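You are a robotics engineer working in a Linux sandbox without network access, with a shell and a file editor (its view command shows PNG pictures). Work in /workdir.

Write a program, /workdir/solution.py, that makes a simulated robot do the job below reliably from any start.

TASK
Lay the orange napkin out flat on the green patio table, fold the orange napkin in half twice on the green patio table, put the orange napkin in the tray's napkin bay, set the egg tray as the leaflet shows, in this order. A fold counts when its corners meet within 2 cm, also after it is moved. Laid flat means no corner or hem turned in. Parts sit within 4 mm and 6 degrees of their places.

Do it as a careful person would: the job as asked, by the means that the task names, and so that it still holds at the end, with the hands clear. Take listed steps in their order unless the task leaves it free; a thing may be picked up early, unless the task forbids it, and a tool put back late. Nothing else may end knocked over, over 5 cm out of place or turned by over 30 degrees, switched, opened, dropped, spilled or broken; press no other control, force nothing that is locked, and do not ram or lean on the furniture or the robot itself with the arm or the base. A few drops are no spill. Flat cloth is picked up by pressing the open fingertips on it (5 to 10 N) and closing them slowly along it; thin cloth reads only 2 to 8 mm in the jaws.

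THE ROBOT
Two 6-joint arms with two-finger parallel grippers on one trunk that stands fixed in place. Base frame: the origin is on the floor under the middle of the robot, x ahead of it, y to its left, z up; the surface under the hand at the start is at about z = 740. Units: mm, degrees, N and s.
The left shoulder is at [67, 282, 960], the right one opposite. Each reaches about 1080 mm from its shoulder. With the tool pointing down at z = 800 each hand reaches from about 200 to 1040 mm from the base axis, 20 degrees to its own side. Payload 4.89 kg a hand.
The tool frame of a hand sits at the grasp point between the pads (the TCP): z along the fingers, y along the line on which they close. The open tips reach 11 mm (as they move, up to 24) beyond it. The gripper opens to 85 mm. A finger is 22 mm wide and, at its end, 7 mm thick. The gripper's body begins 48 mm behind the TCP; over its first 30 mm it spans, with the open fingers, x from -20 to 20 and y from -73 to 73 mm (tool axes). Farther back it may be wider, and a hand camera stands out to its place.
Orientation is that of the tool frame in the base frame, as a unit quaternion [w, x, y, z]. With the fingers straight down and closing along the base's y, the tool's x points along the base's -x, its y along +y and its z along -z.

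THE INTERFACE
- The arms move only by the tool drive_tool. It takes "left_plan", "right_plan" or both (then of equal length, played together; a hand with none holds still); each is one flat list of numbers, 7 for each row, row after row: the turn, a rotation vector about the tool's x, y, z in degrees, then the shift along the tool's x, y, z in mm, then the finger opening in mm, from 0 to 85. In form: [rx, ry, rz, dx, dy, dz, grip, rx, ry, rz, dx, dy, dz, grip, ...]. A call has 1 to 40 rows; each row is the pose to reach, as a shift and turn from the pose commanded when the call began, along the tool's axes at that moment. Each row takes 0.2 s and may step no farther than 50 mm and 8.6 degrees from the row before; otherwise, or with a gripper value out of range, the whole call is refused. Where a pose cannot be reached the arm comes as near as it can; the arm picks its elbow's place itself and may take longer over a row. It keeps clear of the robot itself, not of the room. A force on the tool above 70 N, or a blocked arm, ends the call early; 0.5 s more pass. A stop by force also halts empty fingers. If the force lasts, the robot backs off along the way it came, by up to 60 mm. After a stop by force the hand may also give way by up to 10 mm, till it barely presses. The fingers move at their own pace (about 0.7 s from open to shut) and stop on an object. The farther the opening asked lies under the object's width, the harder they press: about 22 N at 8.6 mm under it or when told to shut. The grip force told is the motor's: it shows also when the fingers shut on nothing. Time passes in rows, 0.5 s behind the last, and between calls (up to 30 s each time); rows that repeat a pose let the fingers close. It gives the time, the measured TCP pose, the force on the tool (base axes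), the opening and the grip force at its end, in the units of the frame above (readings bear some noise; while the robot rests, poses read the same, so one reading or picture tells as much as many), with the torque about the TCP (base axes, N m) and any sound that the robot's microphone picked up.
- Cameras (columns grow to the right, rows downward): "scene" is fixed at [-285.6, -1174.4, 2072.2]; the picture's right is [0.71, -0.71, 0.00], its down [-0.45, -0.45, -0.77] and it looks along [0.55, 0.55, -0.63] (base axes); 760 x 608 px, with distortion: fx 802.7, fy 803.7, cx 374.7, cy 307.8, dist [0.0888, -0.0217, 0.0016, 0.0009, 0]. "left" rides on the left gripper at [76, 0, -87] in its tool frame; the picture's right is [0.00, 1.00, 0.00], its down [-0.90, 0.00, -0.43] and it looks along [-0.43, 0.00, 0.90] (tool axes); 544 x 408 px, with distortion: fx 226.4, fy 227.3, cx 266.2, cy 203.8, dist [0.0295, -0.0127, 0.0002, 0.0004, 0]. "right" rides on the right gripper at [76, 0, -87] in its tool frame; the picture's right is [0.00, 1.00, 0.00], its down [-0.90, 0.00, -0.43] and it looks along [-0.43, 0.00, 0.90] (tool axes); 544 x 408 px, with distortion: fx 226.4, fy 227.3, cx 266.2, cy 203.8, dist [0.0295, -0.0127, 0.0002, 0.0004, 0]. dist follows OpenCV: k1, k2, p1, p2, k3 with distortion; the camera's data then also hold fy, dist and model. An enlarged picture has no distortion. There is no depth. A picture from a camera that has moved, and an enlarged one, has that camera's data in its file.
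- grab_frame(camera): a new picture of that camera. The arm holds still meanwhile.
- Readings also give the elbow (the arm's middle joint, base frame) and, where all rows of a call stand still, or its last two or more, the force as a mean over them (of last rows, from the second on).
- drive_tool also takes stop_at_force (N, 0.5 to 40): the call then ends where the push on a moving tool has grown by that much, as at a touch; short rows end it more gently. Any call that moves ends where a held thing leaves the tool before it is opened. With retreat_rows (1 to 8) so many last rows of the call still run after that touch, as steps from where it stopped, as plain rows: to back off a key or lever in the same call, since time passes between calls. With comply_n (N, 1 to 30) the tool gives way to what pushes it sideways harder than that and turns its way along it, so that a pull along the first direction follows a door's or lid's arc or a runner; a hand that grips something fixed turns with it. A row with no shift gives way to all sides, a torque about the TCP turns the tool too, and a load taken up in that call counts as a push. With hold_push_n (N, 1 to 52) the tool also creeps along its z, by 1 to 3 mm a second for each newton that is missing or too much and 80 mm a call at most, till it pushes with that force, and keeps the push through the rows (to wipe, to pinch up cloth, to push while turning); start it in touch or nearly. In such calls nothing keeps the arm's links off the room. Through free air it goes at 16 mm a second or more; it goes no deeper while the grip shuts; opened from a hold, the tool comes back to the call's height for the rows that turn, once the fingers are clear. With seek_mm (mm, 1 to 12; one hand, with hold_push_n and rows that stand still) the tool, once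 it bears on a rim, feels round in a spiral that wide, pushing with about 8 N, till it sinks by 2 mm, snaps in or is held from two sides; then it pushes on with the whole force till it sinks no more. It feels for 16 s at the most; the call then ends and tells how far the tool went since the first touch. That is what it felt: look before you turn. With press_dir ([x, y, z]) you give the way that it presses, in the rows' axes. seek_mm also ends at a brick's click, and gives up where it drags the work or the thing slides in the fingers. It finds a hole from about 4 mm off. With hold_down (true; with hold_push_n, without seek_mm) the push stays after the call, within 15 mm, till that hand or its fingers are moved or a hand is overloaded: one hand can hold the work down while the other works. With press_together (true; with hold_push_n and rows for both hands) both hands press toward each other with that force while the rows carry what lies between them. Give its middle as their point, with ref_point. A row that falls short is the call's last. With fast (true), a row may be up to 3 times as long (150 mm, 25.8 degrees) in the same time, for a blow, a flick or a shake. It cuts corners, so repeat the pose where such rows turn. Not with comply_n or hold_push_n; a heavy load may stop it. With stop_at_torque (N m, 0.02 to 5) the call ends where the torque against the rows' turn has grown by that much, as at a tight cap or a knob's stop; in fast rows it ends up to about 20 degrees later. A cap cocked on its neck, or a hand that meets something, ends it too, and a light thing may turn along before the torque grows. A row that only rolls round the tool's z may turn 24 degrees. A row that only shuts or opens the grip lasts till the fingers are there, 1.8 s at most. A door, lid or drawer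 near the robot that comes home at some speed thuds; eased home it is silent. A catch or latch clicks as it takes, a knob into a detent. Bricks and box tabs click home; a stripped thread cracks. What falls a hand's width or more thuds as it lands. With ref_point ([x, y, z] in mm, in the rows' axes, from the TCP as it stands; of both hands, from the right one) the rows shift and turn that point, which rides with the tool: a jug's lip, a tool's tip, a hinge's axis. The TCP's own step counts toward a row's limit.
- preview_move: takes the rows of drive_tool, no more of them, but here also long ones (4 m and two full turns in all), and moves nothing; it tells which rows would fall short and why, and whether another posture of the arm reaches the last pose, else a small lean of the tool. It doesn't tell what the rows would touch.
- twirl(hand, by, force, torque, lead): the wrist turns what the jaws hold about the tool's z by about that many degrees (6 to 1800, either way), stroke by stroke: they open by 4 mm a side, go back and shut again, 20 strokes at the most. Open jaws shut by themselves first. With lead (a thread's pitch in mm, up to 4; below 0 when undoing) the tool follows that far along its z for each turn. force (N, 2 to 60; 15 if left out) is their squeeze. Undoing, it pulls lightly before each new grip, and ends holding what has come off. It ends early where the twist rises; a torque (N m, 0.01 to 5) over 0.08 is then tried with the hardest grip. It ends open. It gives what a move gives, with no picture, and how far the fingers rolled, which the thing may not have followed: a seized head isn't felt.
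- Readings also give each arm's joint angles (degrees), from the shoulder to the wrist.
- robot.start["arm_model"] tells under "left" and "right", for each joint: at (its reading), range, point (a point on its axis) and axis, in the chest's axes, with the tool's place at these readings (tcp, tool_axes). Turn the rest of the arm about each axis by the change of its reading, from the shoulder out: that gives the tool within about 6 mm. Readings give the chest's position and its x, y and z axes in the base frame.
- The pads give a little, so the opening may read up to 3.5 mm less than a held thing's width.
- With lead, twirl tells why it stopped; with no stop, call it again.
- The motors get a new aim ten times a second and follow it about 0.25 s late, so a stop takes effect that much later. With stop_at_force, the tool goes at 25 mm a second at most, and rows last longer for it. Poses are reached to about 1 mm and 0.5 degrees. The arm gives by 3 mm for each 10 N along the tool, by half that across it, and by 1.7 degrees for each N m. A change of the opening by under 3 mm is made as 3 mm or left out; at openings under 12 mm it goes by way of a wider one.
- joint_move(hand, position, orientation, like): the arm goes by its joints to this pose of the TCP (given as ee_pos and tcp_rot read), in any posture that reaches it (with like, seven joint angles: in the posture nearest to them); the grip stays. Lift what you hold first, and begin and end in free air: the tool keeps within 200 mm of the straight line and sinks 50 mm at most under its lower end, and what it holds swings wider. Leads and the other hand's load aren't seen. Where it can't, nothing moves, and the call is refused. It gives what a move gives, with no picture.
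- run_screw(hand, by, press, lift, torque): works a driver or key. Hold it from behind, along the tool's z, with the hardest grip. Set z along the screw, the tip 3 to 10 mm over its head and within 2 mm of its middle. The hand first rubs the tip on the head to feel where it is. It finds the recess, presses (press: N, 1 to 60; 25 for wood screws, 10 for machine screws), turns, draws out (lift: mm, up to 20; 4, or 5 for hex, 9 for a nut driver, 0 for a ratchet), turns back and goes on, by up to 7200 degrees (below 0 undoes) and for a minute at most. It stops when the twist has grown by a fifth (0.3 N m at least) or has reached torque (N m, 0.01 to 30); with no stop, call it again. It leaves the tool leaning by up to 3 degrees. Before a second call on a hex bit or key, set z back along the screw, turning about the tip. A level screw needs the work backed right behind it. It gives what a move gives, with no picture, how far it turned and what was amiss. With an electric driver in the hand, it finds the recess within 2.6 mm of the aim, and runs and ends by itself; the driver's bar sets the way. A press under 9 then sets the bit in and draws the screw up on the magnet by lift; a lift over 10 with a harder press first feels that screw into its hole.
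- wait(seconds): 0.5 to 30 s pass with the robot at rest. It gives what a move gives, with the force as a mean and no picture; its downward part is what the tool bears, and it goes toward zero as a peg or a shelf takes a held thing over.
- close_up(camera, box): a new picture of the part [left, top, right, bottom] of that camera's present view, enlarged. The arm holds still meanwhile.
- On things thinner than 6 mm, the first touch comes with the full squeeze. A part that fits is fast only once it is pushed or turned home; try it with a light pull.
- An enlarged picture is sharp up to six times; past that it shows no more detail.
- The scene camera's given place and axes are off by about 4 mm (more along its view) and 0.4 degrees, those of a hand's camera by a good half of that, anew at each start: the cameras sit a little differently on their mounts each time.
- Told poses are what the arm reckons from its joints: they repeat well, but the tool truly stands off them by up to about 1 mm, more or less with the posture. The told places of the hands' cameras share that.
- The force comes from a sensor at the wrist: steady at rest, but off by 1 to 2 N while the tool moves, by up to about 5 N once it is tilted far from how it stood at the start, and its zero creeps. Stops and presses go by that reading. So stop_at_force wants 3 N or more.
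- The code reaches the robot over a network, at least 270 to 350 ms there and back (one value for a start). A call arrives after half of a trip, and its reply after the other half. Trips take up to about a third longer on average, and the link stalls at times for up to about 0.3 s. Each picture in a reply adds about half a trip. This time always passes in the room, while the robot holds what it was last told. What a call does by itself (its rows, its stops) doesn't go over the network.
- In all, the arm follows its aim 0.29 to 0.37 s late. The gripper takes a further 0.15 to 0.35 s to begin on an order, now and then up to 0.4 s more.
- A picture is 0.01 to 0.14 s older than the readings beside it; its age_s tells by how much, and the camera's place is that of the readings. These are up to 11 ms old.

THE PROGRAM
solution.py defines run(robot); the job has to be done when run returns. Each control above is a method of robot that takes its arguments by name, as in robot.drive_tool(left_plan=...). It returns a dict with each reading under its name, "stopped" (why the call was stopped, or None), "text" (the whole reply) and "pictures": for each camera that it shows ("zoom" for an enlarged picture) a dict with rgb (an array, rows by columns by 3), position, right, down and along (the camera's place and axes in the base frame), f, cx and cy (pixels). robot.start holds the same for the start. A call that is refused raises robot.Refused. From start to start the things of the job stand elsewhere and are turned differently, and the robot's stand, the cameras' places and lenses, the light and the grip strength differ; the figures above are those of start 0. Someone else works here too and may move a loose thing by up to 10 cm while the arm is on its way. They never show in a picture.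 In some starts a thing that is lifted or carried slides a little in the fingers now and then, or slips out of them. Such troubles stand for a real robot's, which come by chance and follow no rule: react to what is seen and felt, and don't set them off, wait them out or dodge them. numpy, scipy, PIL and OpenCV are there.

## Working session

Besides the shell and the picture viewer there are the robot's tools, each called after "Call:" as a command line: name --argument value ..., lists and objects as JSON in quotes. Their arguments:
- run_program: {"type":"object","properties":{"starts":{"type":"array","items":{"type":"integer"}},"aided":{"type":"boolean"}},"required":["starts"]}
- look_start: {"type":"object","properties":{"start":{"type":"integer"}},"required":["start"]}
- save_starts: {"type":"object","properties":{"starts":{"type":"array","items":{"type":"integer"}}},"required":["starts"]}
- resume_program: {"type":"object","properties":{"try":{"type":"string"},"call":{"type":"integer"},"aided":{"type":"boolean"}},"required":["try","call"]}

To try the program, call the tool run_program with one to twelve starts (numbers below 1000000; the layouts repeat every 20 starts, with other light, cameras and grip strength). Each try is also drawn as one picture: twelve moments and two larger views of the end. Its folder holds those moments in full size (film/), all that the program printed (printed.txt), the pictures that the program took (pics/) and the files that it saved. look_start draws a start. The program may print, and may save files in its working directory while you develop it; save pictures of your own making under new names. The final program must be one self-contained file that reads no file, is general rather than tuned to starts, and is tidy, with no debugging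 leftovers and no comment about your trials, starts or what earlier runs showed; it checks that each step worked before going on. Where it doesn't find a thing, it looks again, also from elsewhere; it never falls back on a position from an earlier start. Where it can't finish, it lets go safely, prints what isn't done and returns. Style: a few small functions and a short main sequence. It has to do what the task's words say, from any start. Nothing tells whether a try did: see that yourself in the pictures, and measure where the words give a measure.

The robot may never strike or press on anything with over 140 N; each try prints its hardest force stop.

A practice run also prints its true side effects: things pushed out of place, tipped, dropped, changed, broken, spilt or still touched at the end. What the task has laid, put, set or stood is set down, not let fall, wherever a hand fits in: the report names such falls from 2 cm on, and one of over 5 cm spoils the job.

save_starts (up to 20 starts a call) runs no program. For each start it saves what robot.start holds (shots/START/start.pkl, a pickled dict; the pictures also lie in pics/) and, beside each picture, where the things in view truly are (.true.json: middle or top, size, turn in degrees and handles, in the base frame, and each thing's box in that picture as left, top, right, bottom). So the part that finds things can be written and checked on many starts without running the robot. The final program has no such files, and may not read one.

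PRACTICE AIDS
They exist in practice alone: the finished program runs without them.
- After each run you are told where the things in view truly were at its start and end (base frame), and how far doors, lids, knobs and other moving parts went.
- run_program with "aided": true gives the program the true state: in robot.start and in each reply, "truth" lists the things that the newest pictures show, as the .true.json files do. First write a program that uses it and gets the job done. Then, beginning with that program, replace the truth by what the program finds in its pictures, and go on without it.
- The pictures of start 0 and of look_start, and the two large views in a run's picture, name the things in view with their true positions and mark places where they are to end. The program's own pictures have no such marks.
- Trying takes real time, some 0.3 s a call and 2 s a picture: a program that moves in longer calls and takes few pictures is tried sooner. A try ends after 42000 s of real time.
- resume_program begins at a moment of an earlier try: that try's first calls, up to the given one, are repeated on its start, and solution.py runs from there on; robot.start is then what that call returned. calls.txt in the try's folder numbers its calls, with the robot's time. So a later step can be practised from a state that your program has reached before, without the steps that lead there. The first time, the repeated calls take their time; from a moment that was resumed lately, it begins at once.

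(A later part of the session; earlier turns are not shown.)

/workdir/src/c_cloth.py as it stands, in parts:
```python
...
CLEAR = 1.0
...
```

Call:
run_program --starts '[12,2,16,18,5,9,13,10,1,4,7,8]' --aided true

```text
start 12: the program ran to its end; ended at 553 s after 221 calls; force stops 0; side effects: none; picture: runs/031_start12/film.png
truly, at the start (base frame, mm): orange napkin middle [708.0, 123.0, 759.0], its own corners [[668.0, 151.0, 741.0], [614.0, 88.0, 747.0], [787.0, 81.0, 743.0], [813.0, 217.0, 741.0]], 28% lying open; green patio table top [830.0, 70.0, 740.0], turned -90.0 degrees; tray's napkin bay top [749.0, 408.0, 746.0], turned -90.0 degrees; egg cup middle [883.0, -248.0, 762.0], turned -86.0 degrees; boiled egg middle [693.0, -462.0, 768.0], turned -44.0 degrees; egg cup middle [876.0, -95.0, 762.0], turned 163.0 degrees; boiled egg middle [759.0, -76.0, 768.0], turned -84.0 degrees; salt pot middle [610.0, -71.0, 767.0], turned 27.0 degrees; pepper pot middle [657.0, -296.0, 767.0], turned -106.0 degrees; honey pot middle [582.0, -277.0, 762.0], turned -54.0 degrees; honey pot lid middle [835.0, -365.0, 756.0], turned -165.0 degrees; egg tray middle [688.0, 408.0, 753.0], turned -90.0 degrees
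truly, at the end (base frame, mm): orange napkin middle [737.0, 405.0, 749.0], its own corners [[667.0, 331.0, 759.0], [655.0, 336.0, 747.0], [654.0, 336.0, 747.0], [661.0, 328.0, 755.0]], 26% lying open; green patio table top [830.0, 70.0, 740.0], turned -90.0 degrees; tray's napkin bay top [749.0, 408.0, 746.0], turned -90.0 degrees; egg cup middle [883.0, -248.0, 762.0], turned -86.0 degrees; boiled egg middle [693.0, -462.0, 768.0], turned -44.0 degrees; egg cup middle [912.0, -337.0, 762.0], turned 148.0 degrees; boiled egg middle [729.0, -350.0, 768.0], turned -68.0 degrees; salt pot middle [548.0, -365.0, 767.0], turned 42.0 degrees; pepper pot middle [657.0, -296.0, 767.0], turned -106.0 degrees; honey pot middle [582.0, -277.0, 762.0], turned -54.0 degrees; honey pot lid middle [835.0, -365.0, 756.0], turned -165.0 degrees; divider board middle [635.0, -663.0, 776.0], turned -90.0 degrees; egg tray middle [688.0, 408.0, 753.0], turned -90.0 degrees; cane plate middle [548.0, -710.0, 757.0], turned -90.0 degrees; grooved shelf board middle [685.0, -710.0, 776.0], turned -90.0 degrees; divider board middle [635.0, -757.0, 776.0], turned -90.0 degrees
True

start 2: the program ran to its end; ended at 828 s after 309 calls; force stops 0; side effects: none; picture: runs/031_start2/film.png
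truly, at the start (base frame, mm): orange napkin middle [588.0, 135.0, 758.0], its own corners [[568.0, 170.0, 741.0], [500.0, 118.0, 741.0], [657.0, 55.0, 741.0], [707.0, 146.0, 752.0]], 24% lying open; green patio table top [680.0, 120.0, 740.0], turned -90.0 degrees; tray's napkin bay top [599.0, 458.0, 746.0], turned -90.0 degrees; egg cup middle [692.0, -62.0, 762.0], turned 0.0 degrees; boiled egg middle [460.0, -30.0, 768.0], turned -3.0 degrees; egg cup middle [523.0, -249.0, 762.0], turned -174.0 degrees; boiled egg middle [536.0, -40.0, 768.0], turned -69.0 degrees; salt pot middle [367.0, -216.0, 767.0], turned -104.0 degrees; pepper pot middle [507.0, -184.0, 767.0], turned -33.0 degrees; honey pot middle [609.0, -350.0, 762.0], turned -89.0 degrees; honey pot lid middle [378.0, 26.0, 756.0], turned -165.0 degrees; leaflet middle [886.0, -191.0, 873.0], turned -94.0 degrees; egg tray middle [538.0, 458.0, 753.0], turned -90.0 degrees
truly, at the end (base frame, mm): orange napkin middle [607.0, 451.0, 749.0], its own corners [[529.0, 374.0, 747.0], [533.0, 372.0, 747.0], [538.0, 371.0, 758.0], [541.0, 373.0, 750.0]], 26% lying open; green patio table top [680.0, 120.0, 740.0], turned -90.0 degrees; tray's napkin bay top [599.0, 458.0, 746.0], turned -90.0 degrees; egg cup middle [693.0, -314.0, 762.0], turned -75.0 degrees; boiled egg middle [497.0, -343.0, 768.0], turned -3.0 degrees; egg cup middle [523.0, -249.0, 762.0], turned -174.0 degrees; boiled egg middle [440.0, -273.0, 768.0], turned -69.0 degrees; salt pot middle [367.0, -216.0, 767.0], turned -104.0 degrees; pepper pot middle [507.0, -184.0, 767.0], turned -33.0 degrees; honey pot middle [609.0, -350.0, 762.0], turned -89.0 degrees; honey pot lid middle [385.0, -343.0, 756.0], turned -165.0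 degrees; divider board middle [485.0, -613.0, 776.0], turned -90.0 degrees; egg tray middle [538.0, 458.0, 753.0], turned -90.0 degrees; grooved shelf board middle [535.0, -660.0, 776.0], turned -90.0 degrees; cane plate middle [398.0, -660.0, 757.0], turned -90.0 degrees; divider board middle [485.0, -707.0, 776.0], turned -90.0 degrees
True

start 16: the program ran to its end; ended at 548 s after 225 calls; force stops 0; side effects: none; picture: runs/031_start16/film.png
truly, at the start (base frame, mm): orange napkin middle [597.0, 110.0, 758.0], its own corners [[560.0, 148.0, 741.0], [507.0, 48.0, 741.0], [670.0, 57.0, 746.0], [714.0, 188.0, 741.0]], 31% lying open; green patio table top [730.0, 70.0, 740.0], turned -90.0 degrees; tray's napkin bay top [649.0, 408.0, 746.0], turned -90.0 degrees; egg cup middle [634.0, -77.0, 762.0], turned -1.0 degrees; boiled egg middle [643.0, -198.0, 768.0], turned -36.0 degrees; egg cup middle [617.0, -427.0, 762.0], turned -66.0 degrees; boiled egg middle [760.0, -286.0, 768.0], turned 59.0 degrees; salt pot middle [769.0, -25.0, 767.0], turned -33.0 degrees; pepper pot middle [567.0, -213.0, 767.0], turned -30.0 degrees; honey pot middle [720.0, -388.0, 762.0], turned -10.0 degrees; honey pot lid middle [574.0, -296.0, 756.0], turned 158.0 degrees; egg tray middle [588.0, 408.0, 753.0], turned -90.0 degrees; leaflet middle [940.0, -196.0, 873.0], turned -85.0 degrees
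truly, at the end (base frame, mm): orange napkin middle [649.0, 415.0, 751.0], its own corners [[567.0, 342.0, 747.0], [570.0, 344.0, 754.0], [575.0, 330.0, 752.0], [591.0, 390.0, 762.0]], 25% lying open; green patio table top [730.0, 70.0, 740.0], turned -90.0 degrees; tray's napkin bay top [649.0, 408.0, 746.0], turned -90.0 degrees; egg cup middle [520.0, -365.0, 762.0], turned -1.0 degrees; boiled egg middle [494.0, -266.0, 768.0], turned -36.0 degrees; egg cup middle [617.0, -427.0, 762.0], turned -66.0 degrees; boiled egg middle [760.0, -286.0, 768.0], turned 59.0 degrees; salt pot middle [438.0, -336.0, 767.0], turned -27.0 degrees; pepper pot middle [567.0, -213.0, 767.0], turned -30.0 degrees; honey pot middle [720.0, -388.0, 762.0], turned -10.0 degrees; honey pot lid middle [574.0, -296.0, 756.0], turned 158.0 degrees; egg tray middle [588.0, 408.0, 753.0], turned -90.0 degrees; divider board middle [535.0, -663.0, 776.0], turned -90.0 degrees; cane plate middle [448.0, -710.0, 757.0], turned -90.0 degrees; grooved shelf board middle [585.0, -710.0, 776.0], turned -90.0 degrees; divider board middle [535.0, -757.0, 776.0], turned -90.0 degrees
True

start 18: the program ran to its end; ended at 527 s after 215 calls; force stops 0; side effects: none; picture: runs/031_start18/film.png
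truly, at the start (base frame, mm): orange napkin middle [631.0, 76.0, 759.0], its own corners [[610.0, 116.0, 741.0], [546.0, 49.0, 741.0], [708.0, 30.0, 743.0], [696.0, 176.0, 741.0]], 27% lying open; green patio table top [680.0, 70.0, 740.0], turned -90.0 degrees; tray's napkin bay top [599.0, 408.0, 746.0], turned -90.0 degrees; egg cup middle [511.0, -463.0, 762.0], turned -79.0 degrees; boiled egg middle [597.0, -164.0, 768.0], turned 131.0 degrees; egg cup middle [521.0, -70.0, 762.0], turned 59.0 degrees; boiled egg middle [440.0, -297.0, 768.0], turned -179.0 degrees; salt pot middle [429.0, -227.0, 767.0], turned -73.0 degrees; pepper pot middle [410.0, -83.0, 767.0], turned -147.0 degrees; honey pot middle [651.0, -404.0, 762.0], turned 31.0 degrees; honey pot lid middle [531.0, -272.0, 756.0], turned 28.0 degrees; egg tray middle [538.0, 408.0, 753.0], turned -90.0 degrees; leaflet middle [872.0, -226.0, 873.0], turned -87.0 degrees
truly, at the end (base frame, mm): orange napkin middle [587.0, 412.0, 749.0], its own corners [[505.0, 350.0, 747.0], [503.0, 351.0, 747.0], [509.0, 344.0, 760.0], [503.0, 348.0, 760.0]], 26% lying open; green patio table top [680.0, 70.0, 740.0], turned -90.0 degrees; tray's napkin bay top [599.0, 408.0, 746.0], turned -90.0 degrees; egg cup middle [511.0, -463.0, 762.0], turned -79.0 degrees; boiled egg middle [571.0, -350.0, 768.0], turned 130.0 degrees; egg cup middle [486.0, -377.0, 762.0], turned 29.0 degrees; boiled egg middle [440.0, -297.0, 768.0], turned -179.0 degrees; salt pot middle [429.0, -227.0, 767.0], turned -73.0 degrees; pepper pot middle [403.0, -378.0, 767.0], turned -132.0 degrees; honey pot middle [651.0, -404.0, 762.0], turned 31.0 degrees; honey pot lid middle [531.0, -272.0, 756.0], turned 28.0 degrees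; egg tray middle [538.0, 408.0, 753.0], turned -90.0 degrees; divider board middle [485.0, -663.0, 776.0], turned -90.0 degrees; grooved shelf board middle [535.0, -710.0, 776.0], turned -90.0 degrees; cane plate middle [398.0, -710.0, 757.0], turned -90.0 degrees; plain shelf board middle [585.0, -710.0, 776.0], turned -90.0 degrees
True

start 5: the program ran to its end; ended at 456 s after 180 calls; force stops 0; side effects: none; picture: runs/031_start5/film.png
truly, at the start (base frame, mm): orange napkin middle [646.0, 4.0, 759.0], its own corners [[610.0, 32.0, 741.0], [562.0, -34.0, 741.0], [743.0, -58.0, 741.0], [708.0, 102.0, 741.0]], 26% lying open; green patio table top [780.0, 20.0, 740.0], turned -90.0 degrees; tray's napkin bay top [699.0, 358.0, 746.0], turned -90.0 degrees; egg cup middle [493.0, -505.0, 762.0], turned -146.0 degrees; boiled egg middle [604.0, -144.0, 768.0], turned -85.0 degrees; egg cup middle [577.0, -498.0, 762.0], turned 35.0 degrees; boiled egg middle [710.0, -453.0, 768.0], turned -175.0 degrees; salt pot middle [497.0, -66.0, 767.0], turned -170.0 degrees; pepper pot middle [824.0, -149.0, 767.0], turned -141.0 degrees; honey pot middle [628.0, -399.0, 762.0], turned 0.0 degrees; honey pot lid middle [620.0, -276.0, 756.0], turned -163.0 degrees; egg tray middle [638.0, 358.0, 753.0], turned -90.0 degrees; leaflet middle [978.0, -328.0, 873.0], turned -93.0 degrees
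truly, at the end (base frame, mm): orange napkin middle [701.0, 351.0, 749.0], its own corners [[628.0, 272.0, 748.0], [634.0, 273.0, 748.0], [635.0, 271.0, 761.0], [636.0, 269.0, 762.0]], 26% lying open; green patio table top [780.0, 20.0, 740.0], turned -90.0 degrees; tray's napkin bay top [699.0, 358.0, 746.0], turned -90.0 degrees; egg cup middle [493.0, -505.0, 762.0], turned -146.0 degrees; boiled egg middle [528.0, -287.0, 768.0], turned -84.0 degrees; egg cup middle [577.0, -498.0, 762.0], turned 35.0 degrees; boiled egg middle [710.0, -453.0, 768.0], turned -175.0 degrees; salt pot middle [500.0, -371.0, 767.0], turned -154.0 degrees; pepper pot middle [808.0, -413.0, 767.0], turned -156.0 degrees; honey pot middle [628.0, -399.0, 762.0], turned 0.0 degrees; honey pot lid middle [620.0, -276.0, 756.0], turned -163.0 degrees; egg tray middle [638.0, 358.0, 753.0], turned -90.0 degrees; divider board middle [585.0, -713.0, 776.0], turned -90.0 degrees; cane plate middle [498.0, -760.0, 757.0], turned -90.0 degrees; grooved shelf board middle [635.0, -760.0, 776.0], turned -90.0 degrees
True

start 9: the program ran to its end; ended at 661 s after 254 calls; force stops 0; side effects: none; picture: runs/031_start9/film.png
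truly, at the start (base frame, mm): orange napkin middle [802.0, 105.0, 759.0], its own corners [[771.0, 142.0, 741.0], [744.0, 42.0, 741.0], [854.0, 83.0, 745.0], [826.0, 196.0, 741.0]], 23% lying open; green patio table top [830.0, 70.0, 740.0], turned -90.0 degrees; tray's napkin bay top [749.0, 408.0, 746.0], turned -90.0 degrees; egg cup middle [595.0, -169.0, 762.0], turned -101.0 degrees; boiled egg middle [743.0, -139.0, 768.0], turned 28.0 degrees; egg cup middle [819.0, -340.0, 762.0], turned 116.0 degrees; boiled egg middle [562.0, -243.0, 768.0], turned 174.0 degrees; salt pot middle [582.0, -77.0, 767.0], turned -130.0 degrees; pepper pot middle [867.0, -211.0, 767.0], turned -84.0 degrees; honey pot middle [763.0, -425.0, 762.0], turned -169.0 degrees; honey pot lid middle [692.0, -275.0, 756.0], turned -159.0 degrees; egg tray middle [688.0, 408.0, 753.0], turned -90.0 degrees
truly, at the end (base frame, mm): orange napkin middle [772.0, 413.0, 751.0], its own corners [[728.0, 313.0, 747.0], [709.0, 334.0, 749.0], [693.0, 335.0, 747.0], [700.0, 339.0, 748.0]], 26% lying open; green patio table top [830.0, 70.0, 740.0], turned -90.0 degrees; tray's napkin bay top [749.0, 408.0, 746.0], turned -90.0 degrees; egg cup middle [592.0, -322.0, 762.0], turned -161.0 degrees; boiled egg middle [691.0, -364.0, 768.0], turned 13.0 degrees; egg cup middle [819.0, -340.0, 762.0], turned 116.0 degrees; boiled egg middle [562.0, -243.0, 768.0], turned 174.0 degrees; salt pot middle [536.0, -393.0, 767.0], turned -130.0 degrees; pepper pot middle [872.0, -406.0, 767.0], turned -84.0 degrees; honey pot middle [763.0, -425.0, 762.0], turned -169.0 degrees; honey pot lid middle [692.0, -275.0, 756.0], turned -159.0 degrees; divider board middle [635.0, -663.0, 776.0], turned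 -90.0 degrees; egg tray middle [688.0, 408.0, 753.0], turned -90.0 degrees; cane plate middle [548.0, -710.0, 757.0], turned -90.0 degrees; grooved shelf board middle [685.0, -710.0, 776.0], turned -90.0 degrees; divider board middle [635.0, -757.0, 776.0], turned -90.0 degrees
True

start 13: the program ran to its end; ended at 793 s after 288 calls; force stops 0; side effects: none; picture: runs/031_start13/film.png
truly, at the start (base frame, mm): orange napkin middle [619.0, -37.0, 760.0], its own corners [[587.0, 0.0, 741.0], [530.0, -61.0, 741.0], [699.0, -73.0, 751.0], [718.0, 34.0, 751.0]], 23% lying open; green patio table top [730.0, -80.0, 740.0], turned -90.0 degrees; tray's napkin bay top [649.0, 258.0, 746.0], turned -90.0 degrees; egg cup middle [728.0, -580.0, 762.0], turned -74.0 degrees; boiled egg middle [793.0, -312.0, 768.0], turned -133.0 degrees; egg cup middle [782.0, -493.0, 762.0], turned 68.0 degrees; boiled egg middle [644.0, -397.0, 768.0], turned 132.0 degrees; salt pot middle [688.0, -221.0, 767.0], turned 74.0 degrees; pepper pot middle [509.0, -591.0, 767.0], turned 98.0 degrees; honey pot middle [551.0, -443.0, 762.0], turned -13.0 degrees; honey pot lid middle [643.0, -483.0, 756.0], turned 18.0 degrees; egg tray middle [588.0, 258.0, 753.0], turned -90.0 degrees; leaflet middle [945.0, -349.0, 873.0], turned -90.0 degrees
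truly, at the end (base frame, mm): orange napkin middle [651.0, 261.0, 749.0], its own corners [[573.0, 184.0, 747.0], [591.0, 187.0, 760.0], [582.0, 178.0, 753.0], [573.0, 190.0, 748.0]], 26% lying open; green patio table top [730.0, -80.0, 740.0], turned -90.0 degrees; tray's napkin bay top [649.0, 258.0, 746.0], turned -90.0 degrees; egg cup middle [728.0, -580.0, 762.0], turned -74.0 degrees; boiled egg middle [634.0, -568.0, 768.0], turned -103.0 degrees; egg cup middle [782.0, -493.0, 762.0], turned 68.0 degrees; boiled egg middle [644.0, -397.0, 768.0], turned 132.0 degrees; salt pot middle [480.0, -387.0, 767.0], turned 104.0 degrees; pepper pot middle [509.0, -591.0, 767.0], turned 98.0 degrees; honey pot middle [551.0, -443.0, 762.0], turned -13.0 degrees; honey pot lid middle [643.0, -483.0, 756.0], turned 18.0 degrees; egg tray middle [588.0, 258.0, 753.0], turned -90.0 degrees
True

start 10: the program ran to its end; ended at 522 s after 206 calls; force stops 0; side effects: none; picture: runs/031_start10/film.png
truly, at the start (base frame, mm): orange napkin middle [737.0, 188.0, 760.0], its own corners [[707.0, 221.0, 741.0], [647.0, 138.0, 746.0], [801.0, 136.0, 741.0], [855.0, 250.0, 741.0]], 27% lying open; green patio table top [830.0, 120.0, 740.0], turned -90.0 degrees; tray's napkin bay top [749.0, 458.0, 746.0], turned -90.0 degrees; egg cup middle [663.0, -272.0, 762.0], turned 178.0 degrees; boiled egg middle [717.0, -127.0, 768.0], turned -30.0 degrees; egg cup middle [828.0, -41.0, 762.0], turned -64.0 degrees; boiled egg middle [569.0, -36.0, 768.0], turned -64.0 degrees; salt pot middle [700.0, -61.0, 767.0], turned 33.0 degrees; pepper pot middle [586.0, -136.0, 767.0], turned 97.0 degrees; honey pot middle [918.0, -87.0, 762.0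], turned -10.0 degrees; honey pot lid middle [602.0, -399.0, 756.0], turned -1.0 degrees; egg tray middle [688.0, 458.0, 753.0], turned -90.0 degrees
truly, at the end (base frame, mm): orange napkin middle [749.0, 461.0, 749.0], its own corners [[666.0, 390.0, 747.0], [668.0, 389.0, 747.0], [682.0, 392.0, 761.0], [681.0, 389.0, 763.0]], 27% lying open; green patio table top [830.0, 120.0, 740.0], turned -90.0 degrees; tray's napkin bay top [749.0, 458.0, 746.0], turned -90.0 degrees; egg cup middle [663.0, -272.0, 762.0], turned 178.0 degrees; boiled egg middle [699.0, -189.0, 760.0], turned -15.0 degrees; egg cup middle [899.0, -284.0, 762.0], turned -139.0 degrees; boiled egg middle [731.0, -326.0, 768.0], turned -63.0 degrees; salt pot middle [564.0, -269.0, 767.0], turned 92.0 degrees; pepper pot middle [592.0, -185.0, 767.0], turned 112.0 degrees; honey pot middle [900.0, -186.0, 762.0], turned -9.0 degrees; honey pot lid middle [602.0, -399.0, 756.0], turned -1.0 degrees; divider board middle [635.0, -613.0, 776.0], turned -90.0 degrees; cane plate middle [548.0, -660.0, 757.0], turned -90.0 degrees; egg tray middle [688.0, 458.0, 753.0], turned -90.0 degrees; divider board middle [635.0, -707.0, 776.0], turned -90.0 degrees; grooved shelf board middle [685.0, -660.0, 776.0], turned -90.0 degrees
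True

start 1: the program ran to its end; ended at 561 s after 223 calls; force stops 0; side effects: none; picture: runs/031_start1/film.png
truly, at the start (base frame, mm): orange napkin middle [694.0, -81.0, 756.0], its own corners [[658.0, -47.0, 741.0], [610.0, -135.0, 742.0], [801.0, -84.0, 741.0], [722.0, 0.0, 741.0]], 28% lying open; green patio table top [730.0, -80.0, 740.0], turned -90.0 degrees; tray's napkin bay top [649.0, 258.0, 746.0], turned -90.0 degrees; egg cup middle [533.0, -228.0, 762.0], turned 173.0 degrees; boiled egg middle [456.0, -435.0, 768.0], turned -179.0 degrees; egg cup middle [737.0, -547.0, 762.0], turned -38.0 degrees; boiled egg middle [784.0, -363.0, 768.0], turned -27.0 degrees; salt pot middle [664.0, -261.0, 767.0], turned -60.0 degrees; pepper pot middle [445.0, -353.0, 767.0], turned 97.0 degrees; honey pot middle [779.0, -162.0, 762.0], turned -106.0 degrees; honey pot lid middle [588.0, -435.0, 756.0], turned 102.0 degrees; egg tray middle [588.0, 258.0, 753.0], turned -90.0 degrees; leaflet middle [944.0, -339.0, 873.0], turned -94.0 degrees
truly, at the end (base frame, mm): orange napkin middle [655.0, 267.0, 751.0], its own corners [[580.0, 180.0, 750.0], [577.0, 190.0, 748.0], [576.0, 189.0, 747.0], [693.0, 292.0, 752.0]], 25% lying open; green patio table top [730.0, -80.0, 740.0], turned -90.0 degrees; tray's napkin bay top [649.0, 258.0, 746.0], turned -90.0 degrees; egg cup middle [439.0, -529.0, 762.0], turned -172.0 degrees; boiled egg middle [456.0, -435.0, 768.0], turned -179.0 degrees; egg cup middle [737.0, -547.0, 762.0], turned -38.0 degrees; boiled egg middle [784.0, -363.0, 768.0], turned -27.0 degrees; salt pot middle [648.0, -514.0, 767.0], turned 0.0 degrees; pepper pot middle [521.0, -500.0, 767.0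], turned 127.0 degrees; honey pot middle [801.0, -598.0, 762.0], turned -47.0 degrees; honey pot lid middle [588.0, -435.0, 756.0], turned 102.0 degrees; egg tray middle [588.0, 258.0, 753.0], turned -90.0 degrees
True

start 4: the program ran to its end; ended at 853 s after 314 calls; force stops 0; side effects: none; picture: runs/031_start4/film.png
truly, at the start (base frame, mm): orange napkin middle [736.0, 103.0, 760.0], its own corners [[697.0, 131.0, 741.0], [689.0, 22.0, 741.0], [846.0, 84.0, 741.0], [802.0, 200.0, 763.0]], 23% lying open; green patio table top [830.0, 70.0, 740.0], turned -90.0 degrees; tray's napkin bay top [749.0, 408.0, 746.0], turned -90.0 degrees; egg cup middle [791.0, -369.0, 762.0], turned 26.0 degrees; boiled egg middle [528.0, 5.0, 768.0], turned 37.0 degrees; egg cup middle [581.0, -87.0, 762.0], turned 81.0 degrees; boiled egg middle [616.0, -278.0, 768.0], turned -91.0 degrees; salt pot middle [692.0, -426.0, 767.0], turned 124.0 degrees; pepper pot middle [661.0, -80.0, 767.0], turned -15.0 degrees; honey pot middle [803.0, -82.0, 762.0], turned 123.0 degrees; honey pot lid middle [531.0, -250.0, 756.0], turned 178.0 degrees; egg tray middle [688.0, 408.0, 753.0], turned -90.0 degrees
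truly, at the end (base frame, mm): orange napkin middle [551.0, 61.0, 743.0], its own corners [[463.0, -87.0, 741.0], [486.0, -92.0, 741.0], [485.0, 210.0, 741.0], [471.0, 198.0, 756.0]], 51% lying open; green patio table top [830.0, 70.0, 740.0], turned -90.0 degrees; tray's napkin bay top [749.0, 408.0, 746.0], turned -90.0 degrees; egg cup middle [791.0, -369.0, 762.0], turned 26.0 degrees; boiled egg middle [551.0, -335.0, 768.0], turned 81.0 degrees; egg cup middle [704.0, -237.0, 762.0], turned 80.0 degrees; boiled egg middle [616.0, -278.0, 768.0], turned -91.0 degrees; salt pot middle [692.0, -426.0, 767.0], turned 124.0 degrees; pepper pot middle [690.0, -335.0, 767.0], turned -45.0 degrees; honey pot middle [914.0, -238.0, 762.0], turned -177.0 degrees; honey pot lid middle [531.0, -250.0, 756.0], turned 178.0 degrees; divider board middle [635.0, -663.0, 776.0], turned -90.0 degrees; egg tray middle [688.0, 408.0, 753.0], turned -90.0 degrees; cane plate middle [548.0, -710.0, 757.0], turned -90.0 degrees; grooved shelf board middle [685.0, -710.0, 776.0], turned -90.0 degrees; divider board middle [635.0, -757.0, 776.0], turned -90.0 degrees
dev time limit

start 7: the program ran to its end; ended at 708 s after 263 calls; force stops 0; side effects: none; picture: runs/031_start7/film.png
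truly, at the start (base frame, mm): orange napkin middle [709.0, 138.0, 760.0], its own corners [[697.0, 175.0, 741.0], [626.0, 145.0, 741.0], [784.0, 44.0, 741.0], [802.0, 190.0, 750.0]], 23% lying open; green patio table top [780.0, 120.0, 740.0], turned -90.0 degrees; tray's napkin bay top [699.0, 458.0, 746.0], turned -90.0 degrees; egg cup middle [588.0, -198.0, 762.0], turned -80.0 degrees; boiled egg middle [645.0, -96.0, 760.0], turned -86.0 degrees; egg cup middle [624.0, -50.0, 762.0], turned -111.0 degrees; boiled egg middle [532.0, -69.0, 768.0], turned -165.0 degrees; salt pot middle [575.0, -269.0, 767.0], turned 108.0 degrees; pepper pot middle [503.0, -285.0, 767.0], turned -119.0 degrees; honey pot middle [632.0, -333.0, 762.0], turned -160.0 degrees; honey pot lid middle [767.0, -310.0, 756.0], turned 52.0 degrees; egg tray middle [638.0, 458.0, 753.0], turned -90.0 degrees; leaflet middle [957.0, -229.0, 873.0], turned -98.0 degrees; divider board middle [585.0, -613.0, 776.0], turned -90.0 degrees
truly, at the end (base frame, mm): orange napkin middle [701.0, 454.0, 750.0], its own corners [[635.0, 365.0, 751.0], [649.0, 369.0, 756.0], [626.0, 377.0, 747.0], [630.0, 376.0, 752.0]], 25% lying open; green patio table top [780.0, 120.0, 740.0], turned -90.0 degrees; tray's napkin bay top [699.0, 458.0, 746.0], turned -90.0 degrees; egg cup middle [588.0, -198.0, 762.0], turned -80.0 degrees; boiled egg middle [708.0, -371.0, 760.0], turned -176.0 degrees; egg cup middle [541.0, -362.0, 762.0], turned -95.0 degrees; boiled egg middle [499.0, -193.0, 768.0], turned 165.0 degrees; salt pot middle [575.0, -269.0, 767.0], turned 108.0 degrees; pepper pot middle [503.0, -285.0, 767.0], turned -119.0 degrees; honey pot middle [632.0, -333.0, 762.0], turned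 -160.0 degrees; honey pot lid middle [767.0, -310.0, 756.0], turned 52.0 degrees; divider board middle [585.0, -613.0, 776.0], turned -90.0 degrees; egg tray middle [638.0, 458.0, 753.0], turned -90.0 degrees; cane plate middle [498.0, -660.0, 757.0], turned -90.0 degrees; grooved shelf board middle [635.0, -660.0, 776.0], turned -90.0 degrees; divider board middle [585.0, -707.0, 776.0], turned -90.0 degrees
True

start 8: the program ran to its end; ended at 742 s after 294 calls; force stops 0; side effects: none; picture: runs/031_start8/film.png
truly, at the start (base frame, mm): orange napkin middle [702.0, 106.0, 760.0], its own corners [[666.0, 139.0, 741.0], [618.0, 57.0, 742.0], [776.0, 68.0, 741.0], [788.0, 201.0, 741.0]], 27% lying open; green patio table top [780.0, 120.0, 740.0], turned -90.0 degrees; tray's napkin bay top [699.0, 458.0, 746.0], turned -90.0 degrees; egg cup middle [637.0, -420.0, 762.0], turned -152.0 degrees; boiled egg middle [573.0, -244.0, 768.0], turned -92.0 degrees; egg cup middle [583.0, -129.0, 762.0], turned 8.0 degrees; boiled egg middle [611.0, -42.0, 768.0], turned 0.0 degrees; salt pot middle [499.0, -23.0, 767.0], turned -25.0 degrees; pepper pot middle [479.0, -130.0, 767.0], turned -6.0 degrees; honey pot middle [511.0, -296.0, 762.0], turned -95.0 degrees; honey pot lid middle [831.0, -302.0, 756.0], turned -8.0 degrees; egg tray middle [638.0, 458.0, 753.0], turned -90.0 degrees
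truly, at the end (base frame, mm): orange napkin middle [706.0, 463.0, 750.0], its own corners [[650.0, 391.0, 747.0], [655.0, 402.0, 760.0], [632.0, 373.0, 750.0], [621.0, 390.0, 747.0]], 27% lying open; green patio table top [780.0, 120.0, 740.0], turned -90.0 degrees; tray's napkin bay top [699.0, 458.0, 746.0], turned -90.0 degrees; egg cup middle [637.0, -420.0, 762.0], turned -152.0 degrees; boiled egg middle [573.0, -244.0, 768.0], turned -92.0 degrees; egg cup middle [652.0, -188.0, 762.0], turned -8.0 degrees; boiled egg middle [652.0, -285.0, 768.0], turned -30.0 degrees; salt pot middle [484.0, -383.0, 767.0], turned -10.0 degrees; pepper pot middle [484.0, -188.0, 767.0], turned -7.0 degrees; honey pot middle [511.0, -296.0, 762.0], turned -95.0 degrees; honey pot lid middle [831.0, -302.0, 756.0], turned -8.0 degrees; divider board middle [585.0, -613.0, 776.0], turned -90.0 degrees; egg tray middle [638.0, 458.0, 753.0], turned -90.0 degrees; cane plate middle [498.0, -660.0, 757.0], turned -90.0 degrees; grooved shelf board middle [635.0, -660.0, 776.0], turned -90.0 degrees; divider board middle [585.0, -707.0, 776.0], turned -90.0 degrees
False
```

```bash
cd /workdir
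./dec2.py 031_start12 031_start2 031_start16 031_start18 031_start5 031_start9 031_start13 031_start10 031_start1 031_start4 031_start7 031_start8 | sed 's/stroke+touch_down+//g; s/pinch+touch_down+//g; s/second_fold+//g; s/pinch+//g; s/+slide_off//; s/+slip_off//' | cut -c1-150
```

```text
== 031_start12
   89 lay_across 0.92 z19,3,0,11 | [310,316] a0.905 g15 b[2,3,1,11] t-2
   97 stroke 0.92 z5,10,0,11 | [321,314] a0.911 g29 b[2,3,2,10] t-1
   103 stroke 0.93 z2,8,0,11 | [323,314] a0.922 g32 b[2,3,2,5] t-1
   117 lay_across 0.97 z1,0,11,1 | [316,318] a0.971 g14 b[4,1,3,5] t0
   125 stroke 0.98 z1,0,11,0 | [318,318] a0.988 g6 b[4,2,0,4] t0
   144 swing 0.51 R(2,3,1) L(16,-8,15) | [159,321] a0.501 g6 b[2,5,2,3] t1
   157 stroke 0.51 R(-2,4,0) L(4,-3,12) | [159,320] a0.499 g5 b[3,2,2,3] t1
   184 +swing 0.25 L2(-2,1,0) L3(7,2,16) L4(16,16,18) max 23/30 | [164,160] a0.247 g9 b[7,4,3,2] t4
   195 stroke 0.26 L2(-2,1,0) L3(6,-7,10) L4(15,-4,12) max 18/21 | [165,162] a0.249 g10 b[5,4,3,3] t4
   210 carry_to_bay 0.25 L2(-1,1,0) L3(6,-7,9) L4(14,-4,13) max 16/20 | [160,162] a0.238 g14 b[6,5,9,7] t-4
   218 stroke 0.26 L2(-1,0,0) L3(6,-8,8) L4(12,-5,12) max 14/18 | [163,160] a0.238 g15 b[5,4,10,8] t-2
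== 031_start2
   158 lay_across 0.9 z0,14,13,8 | [314,316] a0.911 g20 b[7,5,3,9] t-1
   166 stroke 0.91 z0,9,0,8 | [316,317] a0.916 g24 b[8,7,1,7] t0
   172 stroke 0.91 z0,9,0,8 | [316,317] a0.917 g24 b[5,7,0,6] t0
   182 pinch 0.92 z4,9,21,7 | [314,315] a0.945 g10 b[6,1,1,0] t0
   190 stroke 0.93 z4,9,6,7 | [311,315] a0.95 g10 b[6,1,0,1] t0
   204 lay_across 0.96 z12,1,0,16 | [316,320] a0.977 g17 b[2,4,3,15] t2
   212 stroke 0.97 z9,1,0,3 | [319,320] a0.984 g9 b[2,4,3,4] t2
   231 swing 0.5 R(4,-1,10) L(-3,-8,7) | [159,324] a0.5 g10 b[2,5,5,2] t4
   244 stroke 0.5 R(-6,4,-1) L(-2,-7,6) | [164,324] a0.503 g9 b[7,5,4,3] t2
   272 +swing 0.26 L2(-6,1,0) L3(6,2,5) L4(5,6,17) max 12/21 | [166,164] a0.259 g8 b[7,4,7,3] t2
   283 stroke 0.26 L2(-5,0,0) L3(7,0,3) L4(7,-5,13) max 13/18 | [169,167] a0.26 g11 b[9,3,9,4] t6
   298 carry_to_bay 0.26 L2(-3,2,0) L3(9,1,4) L4(7,0,14) max 12/17 | [166,162] a0.249 g12 b[8,4,9,9] t2
   306 stroke 0.26 L2(-4,2,0) L3(8,1,3) L4(5,-1,11) max 12/15 | [167,160] a0.248 g12 b[7,3,10,9] t3
== 031_start16
   85 lay_across 0.96 z13,9,1,16 | [318,313] a0.951 g20 b[6,1,3,20] t-1
   93 stroke 0.96 z8,9,1,10 | [320,314] a0.963 g8 b[6,2,1,2] t0
   107 lay_across 0.97 z0,8,12,0 | [313,318] a0.971 g8 b[3,4,3,0] t1
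   115 stroke 0.98 z0,1,4,0 | [319,319] a0.98 g11 b[4,4,2,1] t0
   127 swing+STOP122(left)+swing 0.98 z0,0,9,0 | [315,318] a0.973 g16 b[4,4,7,1] t-1
   146 swing 0.5 R(21,13,15) L(1,-2,6) | [158,323] a0.492 g8 b[3,3,4,5] t-3
   159 stroke 0.51 R(7,5,15) L(-5,-3,2) | [159,320] a0.495 g7 b[3,4,3,3] t-4
   189 +swing 0.26 L2(3,3,7) L3(5,-2,8) L4(33,52,18) max 62/64 | [163,159] a0.247 g12 b[9,5,9,4] t-3
   200 stroke 0.26 L2(3,2,7) L3(4,-14,6) L4(28,44,15) max 63/63 | [163,162] a0.25 g15 b[4,5,9,3] t-3
   214 carry_to_bay 0.25 L2(4,3,8) L3(9,-10,6) L4(25,49,16) max 61/62 | [162,156] a0.231 g26 b[7,8,11,24] t0
   222 stroke 0.25 L2(3,2,7) L3(8,-12,5) L4(24,48,15) max 62/63 | [162,156] a0.231 g28 b[6,8,12,25] t0
== 031_start18
   76 lay_across 0.97 z12,4,0,12 | [320,316] a0.97 g16 b[4,1,2,16] t0
   84 stroke 0.98 z8,4,0,12 | [318,316] a0.982 g9 b[4,1,1,6] t0
   96 swing+STOP91(left)+swing 0.99 z12,4,0,19 | [318,317] a0.985 g12 b[4,2,6,9] t2
   108 swing+STOP103(left)+swing 0.96 z11,4,0,14 | [316,317] a0.979 g16 b[4,1,1,13] t0
   120 swing+STOP115(left)+swing 0.96 z14,4,0,20 | [316,319] a0.978 g17 b[4,2,4,13] t1
   139 swing 0.5 R(4,0,1) L(0,-17,1) | [159,323] a0.497 g8 b[5,2,4,5] t1
   152 stroke 0.5 R(3,1,1) L(-3,-12,0) | [159,322] a0.498 g8 b[5,5,3,4] t1
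   179 +swing 0.25 L2(2,-1,1) L3(3,5,19) L4(110,123,7) max 165/165 | [164,156] a0.245 g13 b[8,2,10,3] t2
   190 stroke 0.26 L2(2,-1,0) L3(2,-6,17) L4(109,121,6) max 166/166 | [164,159] a0.25 g12 b[4,2,10,3] t2
   204 carry_to_bay 0.25 L2(2,-1,0) L3(1,-2,15) L4(6,-6,15) max 8/17 | [158,157] a0.237 g9 b[6,2,5,7] t-7
   212 stroke 0.26 L2(2,-1,0) L3(0,-3,13) L4(6,-7,13) max 9/16 | [157,157] a0.237 g8 b[6,3,5,7] t-7
== 031_start5
   76 lay_across 0.97 z13,5,0,9 | [321,318] a0.99 g17 b[5,1,2,17] t-1
   84 stroke 0.99 z8,5,0,12 | [321,318] a1.001 g9 b[4,1,1,6] t-1
   103 swing 0.5 R(-6,1,-3) L(5,-10,2) | [160,325] a0.501 g9 b[2,2,4,2] t0
   116 stroke 0.51 R(-8,0,-4) L(0,-4,1) | [160,319] a0.502 g6 b[4,2,4,2] t0
   144 +swing 0.26 L2(-9,-2,-1) L3(-1,11,19) L4(0,12,19) max 17/26 | [164,162] a0.254 g10 b[3,3,7,3] t2
   155 stroke 0.25 L2(-9,-1,0) L3(-3,-5,13) L4(-2,-4,13) max 9/15 | [164,164] a0.257 g9 b[3,3,6,3] t2
   169 carry_to_bay 0.26 L2(-6,-1,0) L3(3,-3,14) L4(3,-2,14) max 9/17 | [162,159] a0.243 g8 b[8,3,3,7] t6
   177 stroke 0.26 L2(-6,-1,0) L3(2,-4,14) L4(1,-2,13) max 9/16 | [162,160] a0.245 g8 b[7,3,3,7] t6
== 031_start9
   103 lay_across 0.96 z0,0,10,0 | [322,318] a0.984 g15 b[3,2,1,15] t0
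   111 stroke 0.96 z0,0,10,0 | [324,319] a0.996 g14 b[4,3,1,14] t1
   117 stroke 0.97 z0,0,10,0 | [322,320] a0.996 g12 b[4,2,1,12] t0
   131 lay_across 0.97 z11,10,0,7 | [311,321] a0.978 g13 b[1,13,2,1] t0
   139 stroke 0.97 z11,11,0,7 | [320,322] a0.997 g13 b[2,13,2,1] t0
   145 stroke 0.98 z11,11,0,12 | [319,322] a0.998 g7 b[1,6,2,1] t0
   164 swing 0.52 R(17,2,4) L(5,-2,-6) | [163,329] a0.52 g7 b[2,3,3,3] t1
   177 stroke 0.51 R(15,2,3) L(5,-2,-7) | [162,329] a0.517 g6 b[3,3,3,3] t4
   204 +swing 0.26 L2(14,-1,3) L3(18,8,28) L4(14,16,25) max 21/34 | [166,168] a0.259 g12 b[7,3,5,5] t7
   215 stroke 0.27 L2(14,-1,2) L3(32,-22,0) L4(8,7,1) max 39/39 | [164,183] a0.269 g25 b[25,2,5,4] t6
   229 carry_to_bay 0.26 L2(16,1,2) L3(35,-15,22) L4(9,5,2) max 38/44 | [163,180] a0.252 g20 b[20,2,1,8] t6
   243 carry_to_bay 0.26 L2(16,0,2) L3(35,-22,0) L4(8,3,1) max 41/41 | [168,179] a0.253 g21 b[20,2,1,19] t3
   251 stroke 0.26 L2(16,-1,2) L3(35,-22,0) L4(7,4,1) max 41/41 | [168,180] a0.255 g22 b[20,2,1,12] t3
== 031_start13
   80 lay_across 0.97 z0,14,5,0 | [321,316] a0.977 g21 b[9,3,5,13] t1
   88 stroke 0.99 z0,13,0,0 | [323,317] a0.992 g13 b[10,2,4,11] t1
   98 stroke 0.67 R(253,6,-10) L(259,163,16) | [294,306] a0.669 g121 b[1,75,8,20] t4
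   116  0.4 L2(-100,109,7) L3(-21,376,33) L4(8,214,-8) max 377/378 | [160,306] a0.37 g57 b[40,28,37,3] t15
   147 lay_across 0.96 z12,4,0,7 | [319,315] a0.977 g21 b[12,3,3,21] t-2
   155 stroke 0.96 z10,5,0,7 | [319,317] a0.981 g20 b[12,3,3,19] t-2
   165 stroke 0.97 z10,5,0,3 | [318,317] a0.983 g19 b[3,3,1,19] t-1
   179 lay_across 0.99 z0,0,12,7 | [319,319] a0.995 g19 b[3,18,6,4] t1
   187 stroke 0.98 z0,0,4,3 | [320,320] a0.996 g19 b[3,18,5,1] t0
   193 stroke 0.98 z0,0,4,3 | [319,319] a1.0 g7 b[3,5,5,1] t0
   212 swing 0.51 R(4,15,9) L(3,-2,16) | [158,322] a0.499 g5 b[4,3,2,2] t0
   225 stroke 0.5 R(-2,9,4) L(-6,-4,5) | [162,320] a0.502 g6 b[6,3,3,3] t1
   252 +swing 0.26 L2(-1,8,4) L3(5,-5,10) L4(27,21,19) max 34/39 | [165,162] a0.253 g11 b[5,3,7,2] t-1
   263 stroke 0.26 L2(-2,7,0) L3(3,-9,5) L4(16,4,15) max 18/24 | [165,164] a0.253 g13 b[5,3,6,2] t-1
   277 carry_to_bay 0.26 L2(0,6,2) L3(10,-6,6) L4(18,2,14) max 18/23 | [168,161] a0.244 g16 b[10,7,8,16] t3
   285 stroke 0.26 L2(0,6,1) L3(9,-6,6) L4(18,3,13) max 18/22 | [164,164] a0.246 g17 b[9,5,8,16] t0
== 031_start10
   102 lay_across 0.97 z12,1,0,13 | [320,318] a0.977 g18 b[3,1,3,15] t-1
   110 stroke 0.97 z10,1,0,12 | [319,318] a0.986 g11 b[2,2,1,6] t-1
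   129 swing 0.5 R(2,3,2) L(1,-3,1) | [159,324] a0.5 g9 b[4,2,3,2] t1
   142 stroke 0.51 R(-3,5,0) L(-1,-4,0) | [160,322] a0.501 g8 b[5,3,3,2] t0
   170 +swing 0.26 L2(-4,2,0) L3(8,14,17) L4(10,22,18) max 24/30 | [167,161] a0.257 g9 b[4,3,9,3] t2
   181 stroke 0.26 L2(-6,1,0) L3(8,-1,16) L4(9,0,16) max 15/22 | [170,164] a0.262 g11 b[10,2,10,4] t5
   195 carry_to_bay 0.27 L2(-2,2,0) L3(13,3,17) L4(15,5,16) max 17/24 | [166,159] a0.247 g13 b[9,2,11,9] t-2
   203 stroke 0.27 L2(-2,1,0) L3(13,0,16) L4(14,3,14) max 16/22 | [166,159] a0.249 g12 b[10,3,11,9] t-1
== 031_start1
   98 lay_across 0.98 z6,13,2,0 | [322,320] a1.005 g11 b[2,3,3,7] t-2
   106 stroke 0.98 z5,10,2,0 | [323,320] a1.011 g8 b[2,3,3,5] t-2
   125 swing 0.51 R(4,3,1) L(3,-9,14) | [160,325] a0.5 g11 b[1,2,2,6] t-1
   138 stroke 0.51 R(1,3,0) L(-7,-7,0) | [161,322] a0.504 g8 b[2,6,2,5] t0
   160 ouch_down+pinch 0.49 R(1,3,1) L(-12,-3,10) | [161,321] a0.493 g14 b[2,4,2,6] t3
   187 +swing 0.25 L2(1,3,1) L3(2,-5,11) L4(111,123,15) max 168/168 | [164,163] a0.249 g11 b[3,2,5,4] t4
   198 stroke 0.26 L2(0,2,1) L3(1,-13,2) L4(112,121,15) max 174/174 | [164,165] a0.253 g13 b[3,1,6,5] t4
   212 carry_to_bay 0.25 L2(1,1,1) L3(4,-9,4) L4(117,102,5) max 158/158 | [164,160] a0.242 g19 b[10,1,3,16] t3
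   220 stroke 0.25 L2(1,1,1) L3(4,-9,3) L4(117,103,5) max 159/159 | [163,160] a0.24 g18 b[9,1,8,15] t2
== 031_start4
   116 lay_across 0.9 z19,0,0,0 | [299,317] a0.884 g15 b[7,2,0,1] t1
   124 stroke 0.96 z7,13,0,0 | [316,315] a0.958 g26 b[8,1,1,21] t0
   134 stroke 0.97 z7,10,0,0 | [316,317] a0.966 g13 b[3,1,2,6] t0
   148 lay_across 0.95 z0,0,10,12 | [304,317] a0.943 g8 b[4,8,2,3] t0
   156 stroke 0.95 z0,0,12,11 | [313,318] a0.957 g8 b[4,7,1,3] t0
   170 lay_across 0.91 z8,4,0,0 | [309,320] a0.901 g23 b[3,3,2,3] t4
   178 stroke 0.98 z6,14,0,0 | [313,320] a0.969 g13 b[4,3,2,6] t3
   192 lay_across 0.95 z0,0,10,12 | [305,318] a0.945 g9 b[4,5,2,2] t1
   200 stroke 0.96 z0,0,11,11 | [315,318] a0.962 g9 b[4,5,2,1] t0
   231 lay_across 0.98 z7,10,0,0 | [318,315] a0.971 g23 b[2,3,20,6] t5
   239 stroke 0.98 z7,10,0,0 | [316,315] a0.971 g10 b[2,4,7,6] t5
   253 lay_across 0.98 z5,0,0,8 | [314,316] a0.972 g12 b[10,4,6,4] t0
   261 stroke 0.98 z0,0,0,6 | [315,317] a0.977 g12 b[10,4,5,4] t1
   267 stroke 0.97 z0,0,0,6 | [315,316] a0.976 g8 b[8,3,5,3] t1
   286 swing 0.49 R(-21,3,4) L(-12,-11,0) | [165,324] a0.473 g17 b[4,12,4,4] t-2
   299 stroke 0.51 R(-23,5,1) L(-16,-8,0) | [176,322] a0.495 g22 b[11,12,3,4] t-2
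   UNFINISHED dev time limit
== 031_start7
   103 lay_across 0.95 z3,17,11,0 | [319,318] a0.972 g37 b[36,1,1,13] t-1
   111 pinch 0.96 z10,17,13,0 | [319,317] a0.975 g36 b[35,11,5,13] t-1
   129  0.37 L2(16,240,21) L3(54,27,0) L4(84,-157,10) max 403/403 | [137,352] a0.347 g76 b[37,58,20,5] t10
   160 lay_across 0.98 z8,0,7,4 | [322,319] a0.998 g13 b[2,5,3,5] t3
   168 stroke 0.98 z6,0,7,2 | [322,320] a1.005 g8 b[2,5,4,5] t2
   187 swing 0.5 R(10,8,8) L(-7,-13,2) | [161,327] a0.499 g11 b[6,10,3,3] t5
   200 stroke 0.5 R(3,1,6) L(-15,-13,0) | [162,326] a0.505 g13 b[4,13,3,3] t7
   227 +swing 0.26 L2(3,0,7) L3(5,-3,17) L4(30,5,15) max 30/34 | [166,161] a0.252 g9 b[3,6,8,4] t5
   238 stroke 0.26 L2(2,-1,4) L3(5,-13,4) L4(19,-5,10) max 20/22 | [166,163] a0.255 g11 b[4,4,8,6] t6
   252 carry_to_bay 0.25 L2(3,0,7) L3(9,-12,6) L4(23,-8,9) max 24/26 | [164,157] a0.234 g13 b[11,4,6,8] t8
   260 stroke 0.25 L2(4,-1,5) L3(9,-12,4) L4(23,-8,9) max 24/26 | [162,159] a0.232 g12 b[12,3,5,7] t6
== 031_start8
   85 lay_across 0.95 z12,0,1,8 | [315,313] a0.952 g14 b[6,1,2,12] t-2
   93 stroke 0.96 z8,0,1,9 | [316,314] a0.961 g12 b[6,0,2,5] t-2
   107 lay_across 0.95 z0,12,12,0 | [306,316] a0.947 g9 b[4,7,2,1] t0
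   115 stroke 0.97 z0,10,8,0 | [317,317] a0.971 g9 b[4,7,1,1] t1
   129 lay_across 0.97 z11,0,0,9 | [305,317] a0.953 g5 b[2,2,2,3] t-1
   137 stroke 0.96 z9,0,0,12 | [314,318] a0.97 g8 b[2,2,1,4] t0
   151 lay_across 0.96 z0,12,12,0 | [303,319] a0.946 g8 b[5,6,1,2] t1
   159 stroke 0.97 z0,10,8,0 | [314,319] a0.961 g9 b[6,6,1,2] t1
   190 lay_across 0.98 z9,0,0,14 | [316,316] a0.977 g13 b[6,4,9,4] t0
   198 stroke 0.99 z9,0,0,12 | [317,314] a0.98 g10 b[6,4,7,5] t0
   217 swing 0.47 R(-6,4,8) L(46,-8,2) | [156,320] a0.461 g13 b[11,6,2,2] t0
   230 stroke 0.53 R(-28,4,-3) L(-18,-8,12) | [170,320] a0.515 g13 b[10,5,3,2] t2
   258 +swing 0.27 L2(-29,2,0) L3(-22,-11,3) L4(4,10,21) max 34/40 | [175,159] a0.265 g9 b[8,4,8,3] t5
   269 stroke 0.28 L2(-31,2,0) L3(-21,-17,2) L4(4,9,13) max 36/38 | [176,162] a0.269 g10 b[9,4,7,3] t5
   283 carry_to_bay 0.27 L2(-27,-2,0) L3(-18,-19,4) L4(6,9,14) max 37/38 | [175,160] a0.25 g29 b[10,5,5,27] t4
   291 stroke 0.27 L2(-29,-1,0) L3(-18,-18,3) L4(5,11,13) max 37/38 | [176,160] a0.25 g29 b[10,10,5,27] t4
```

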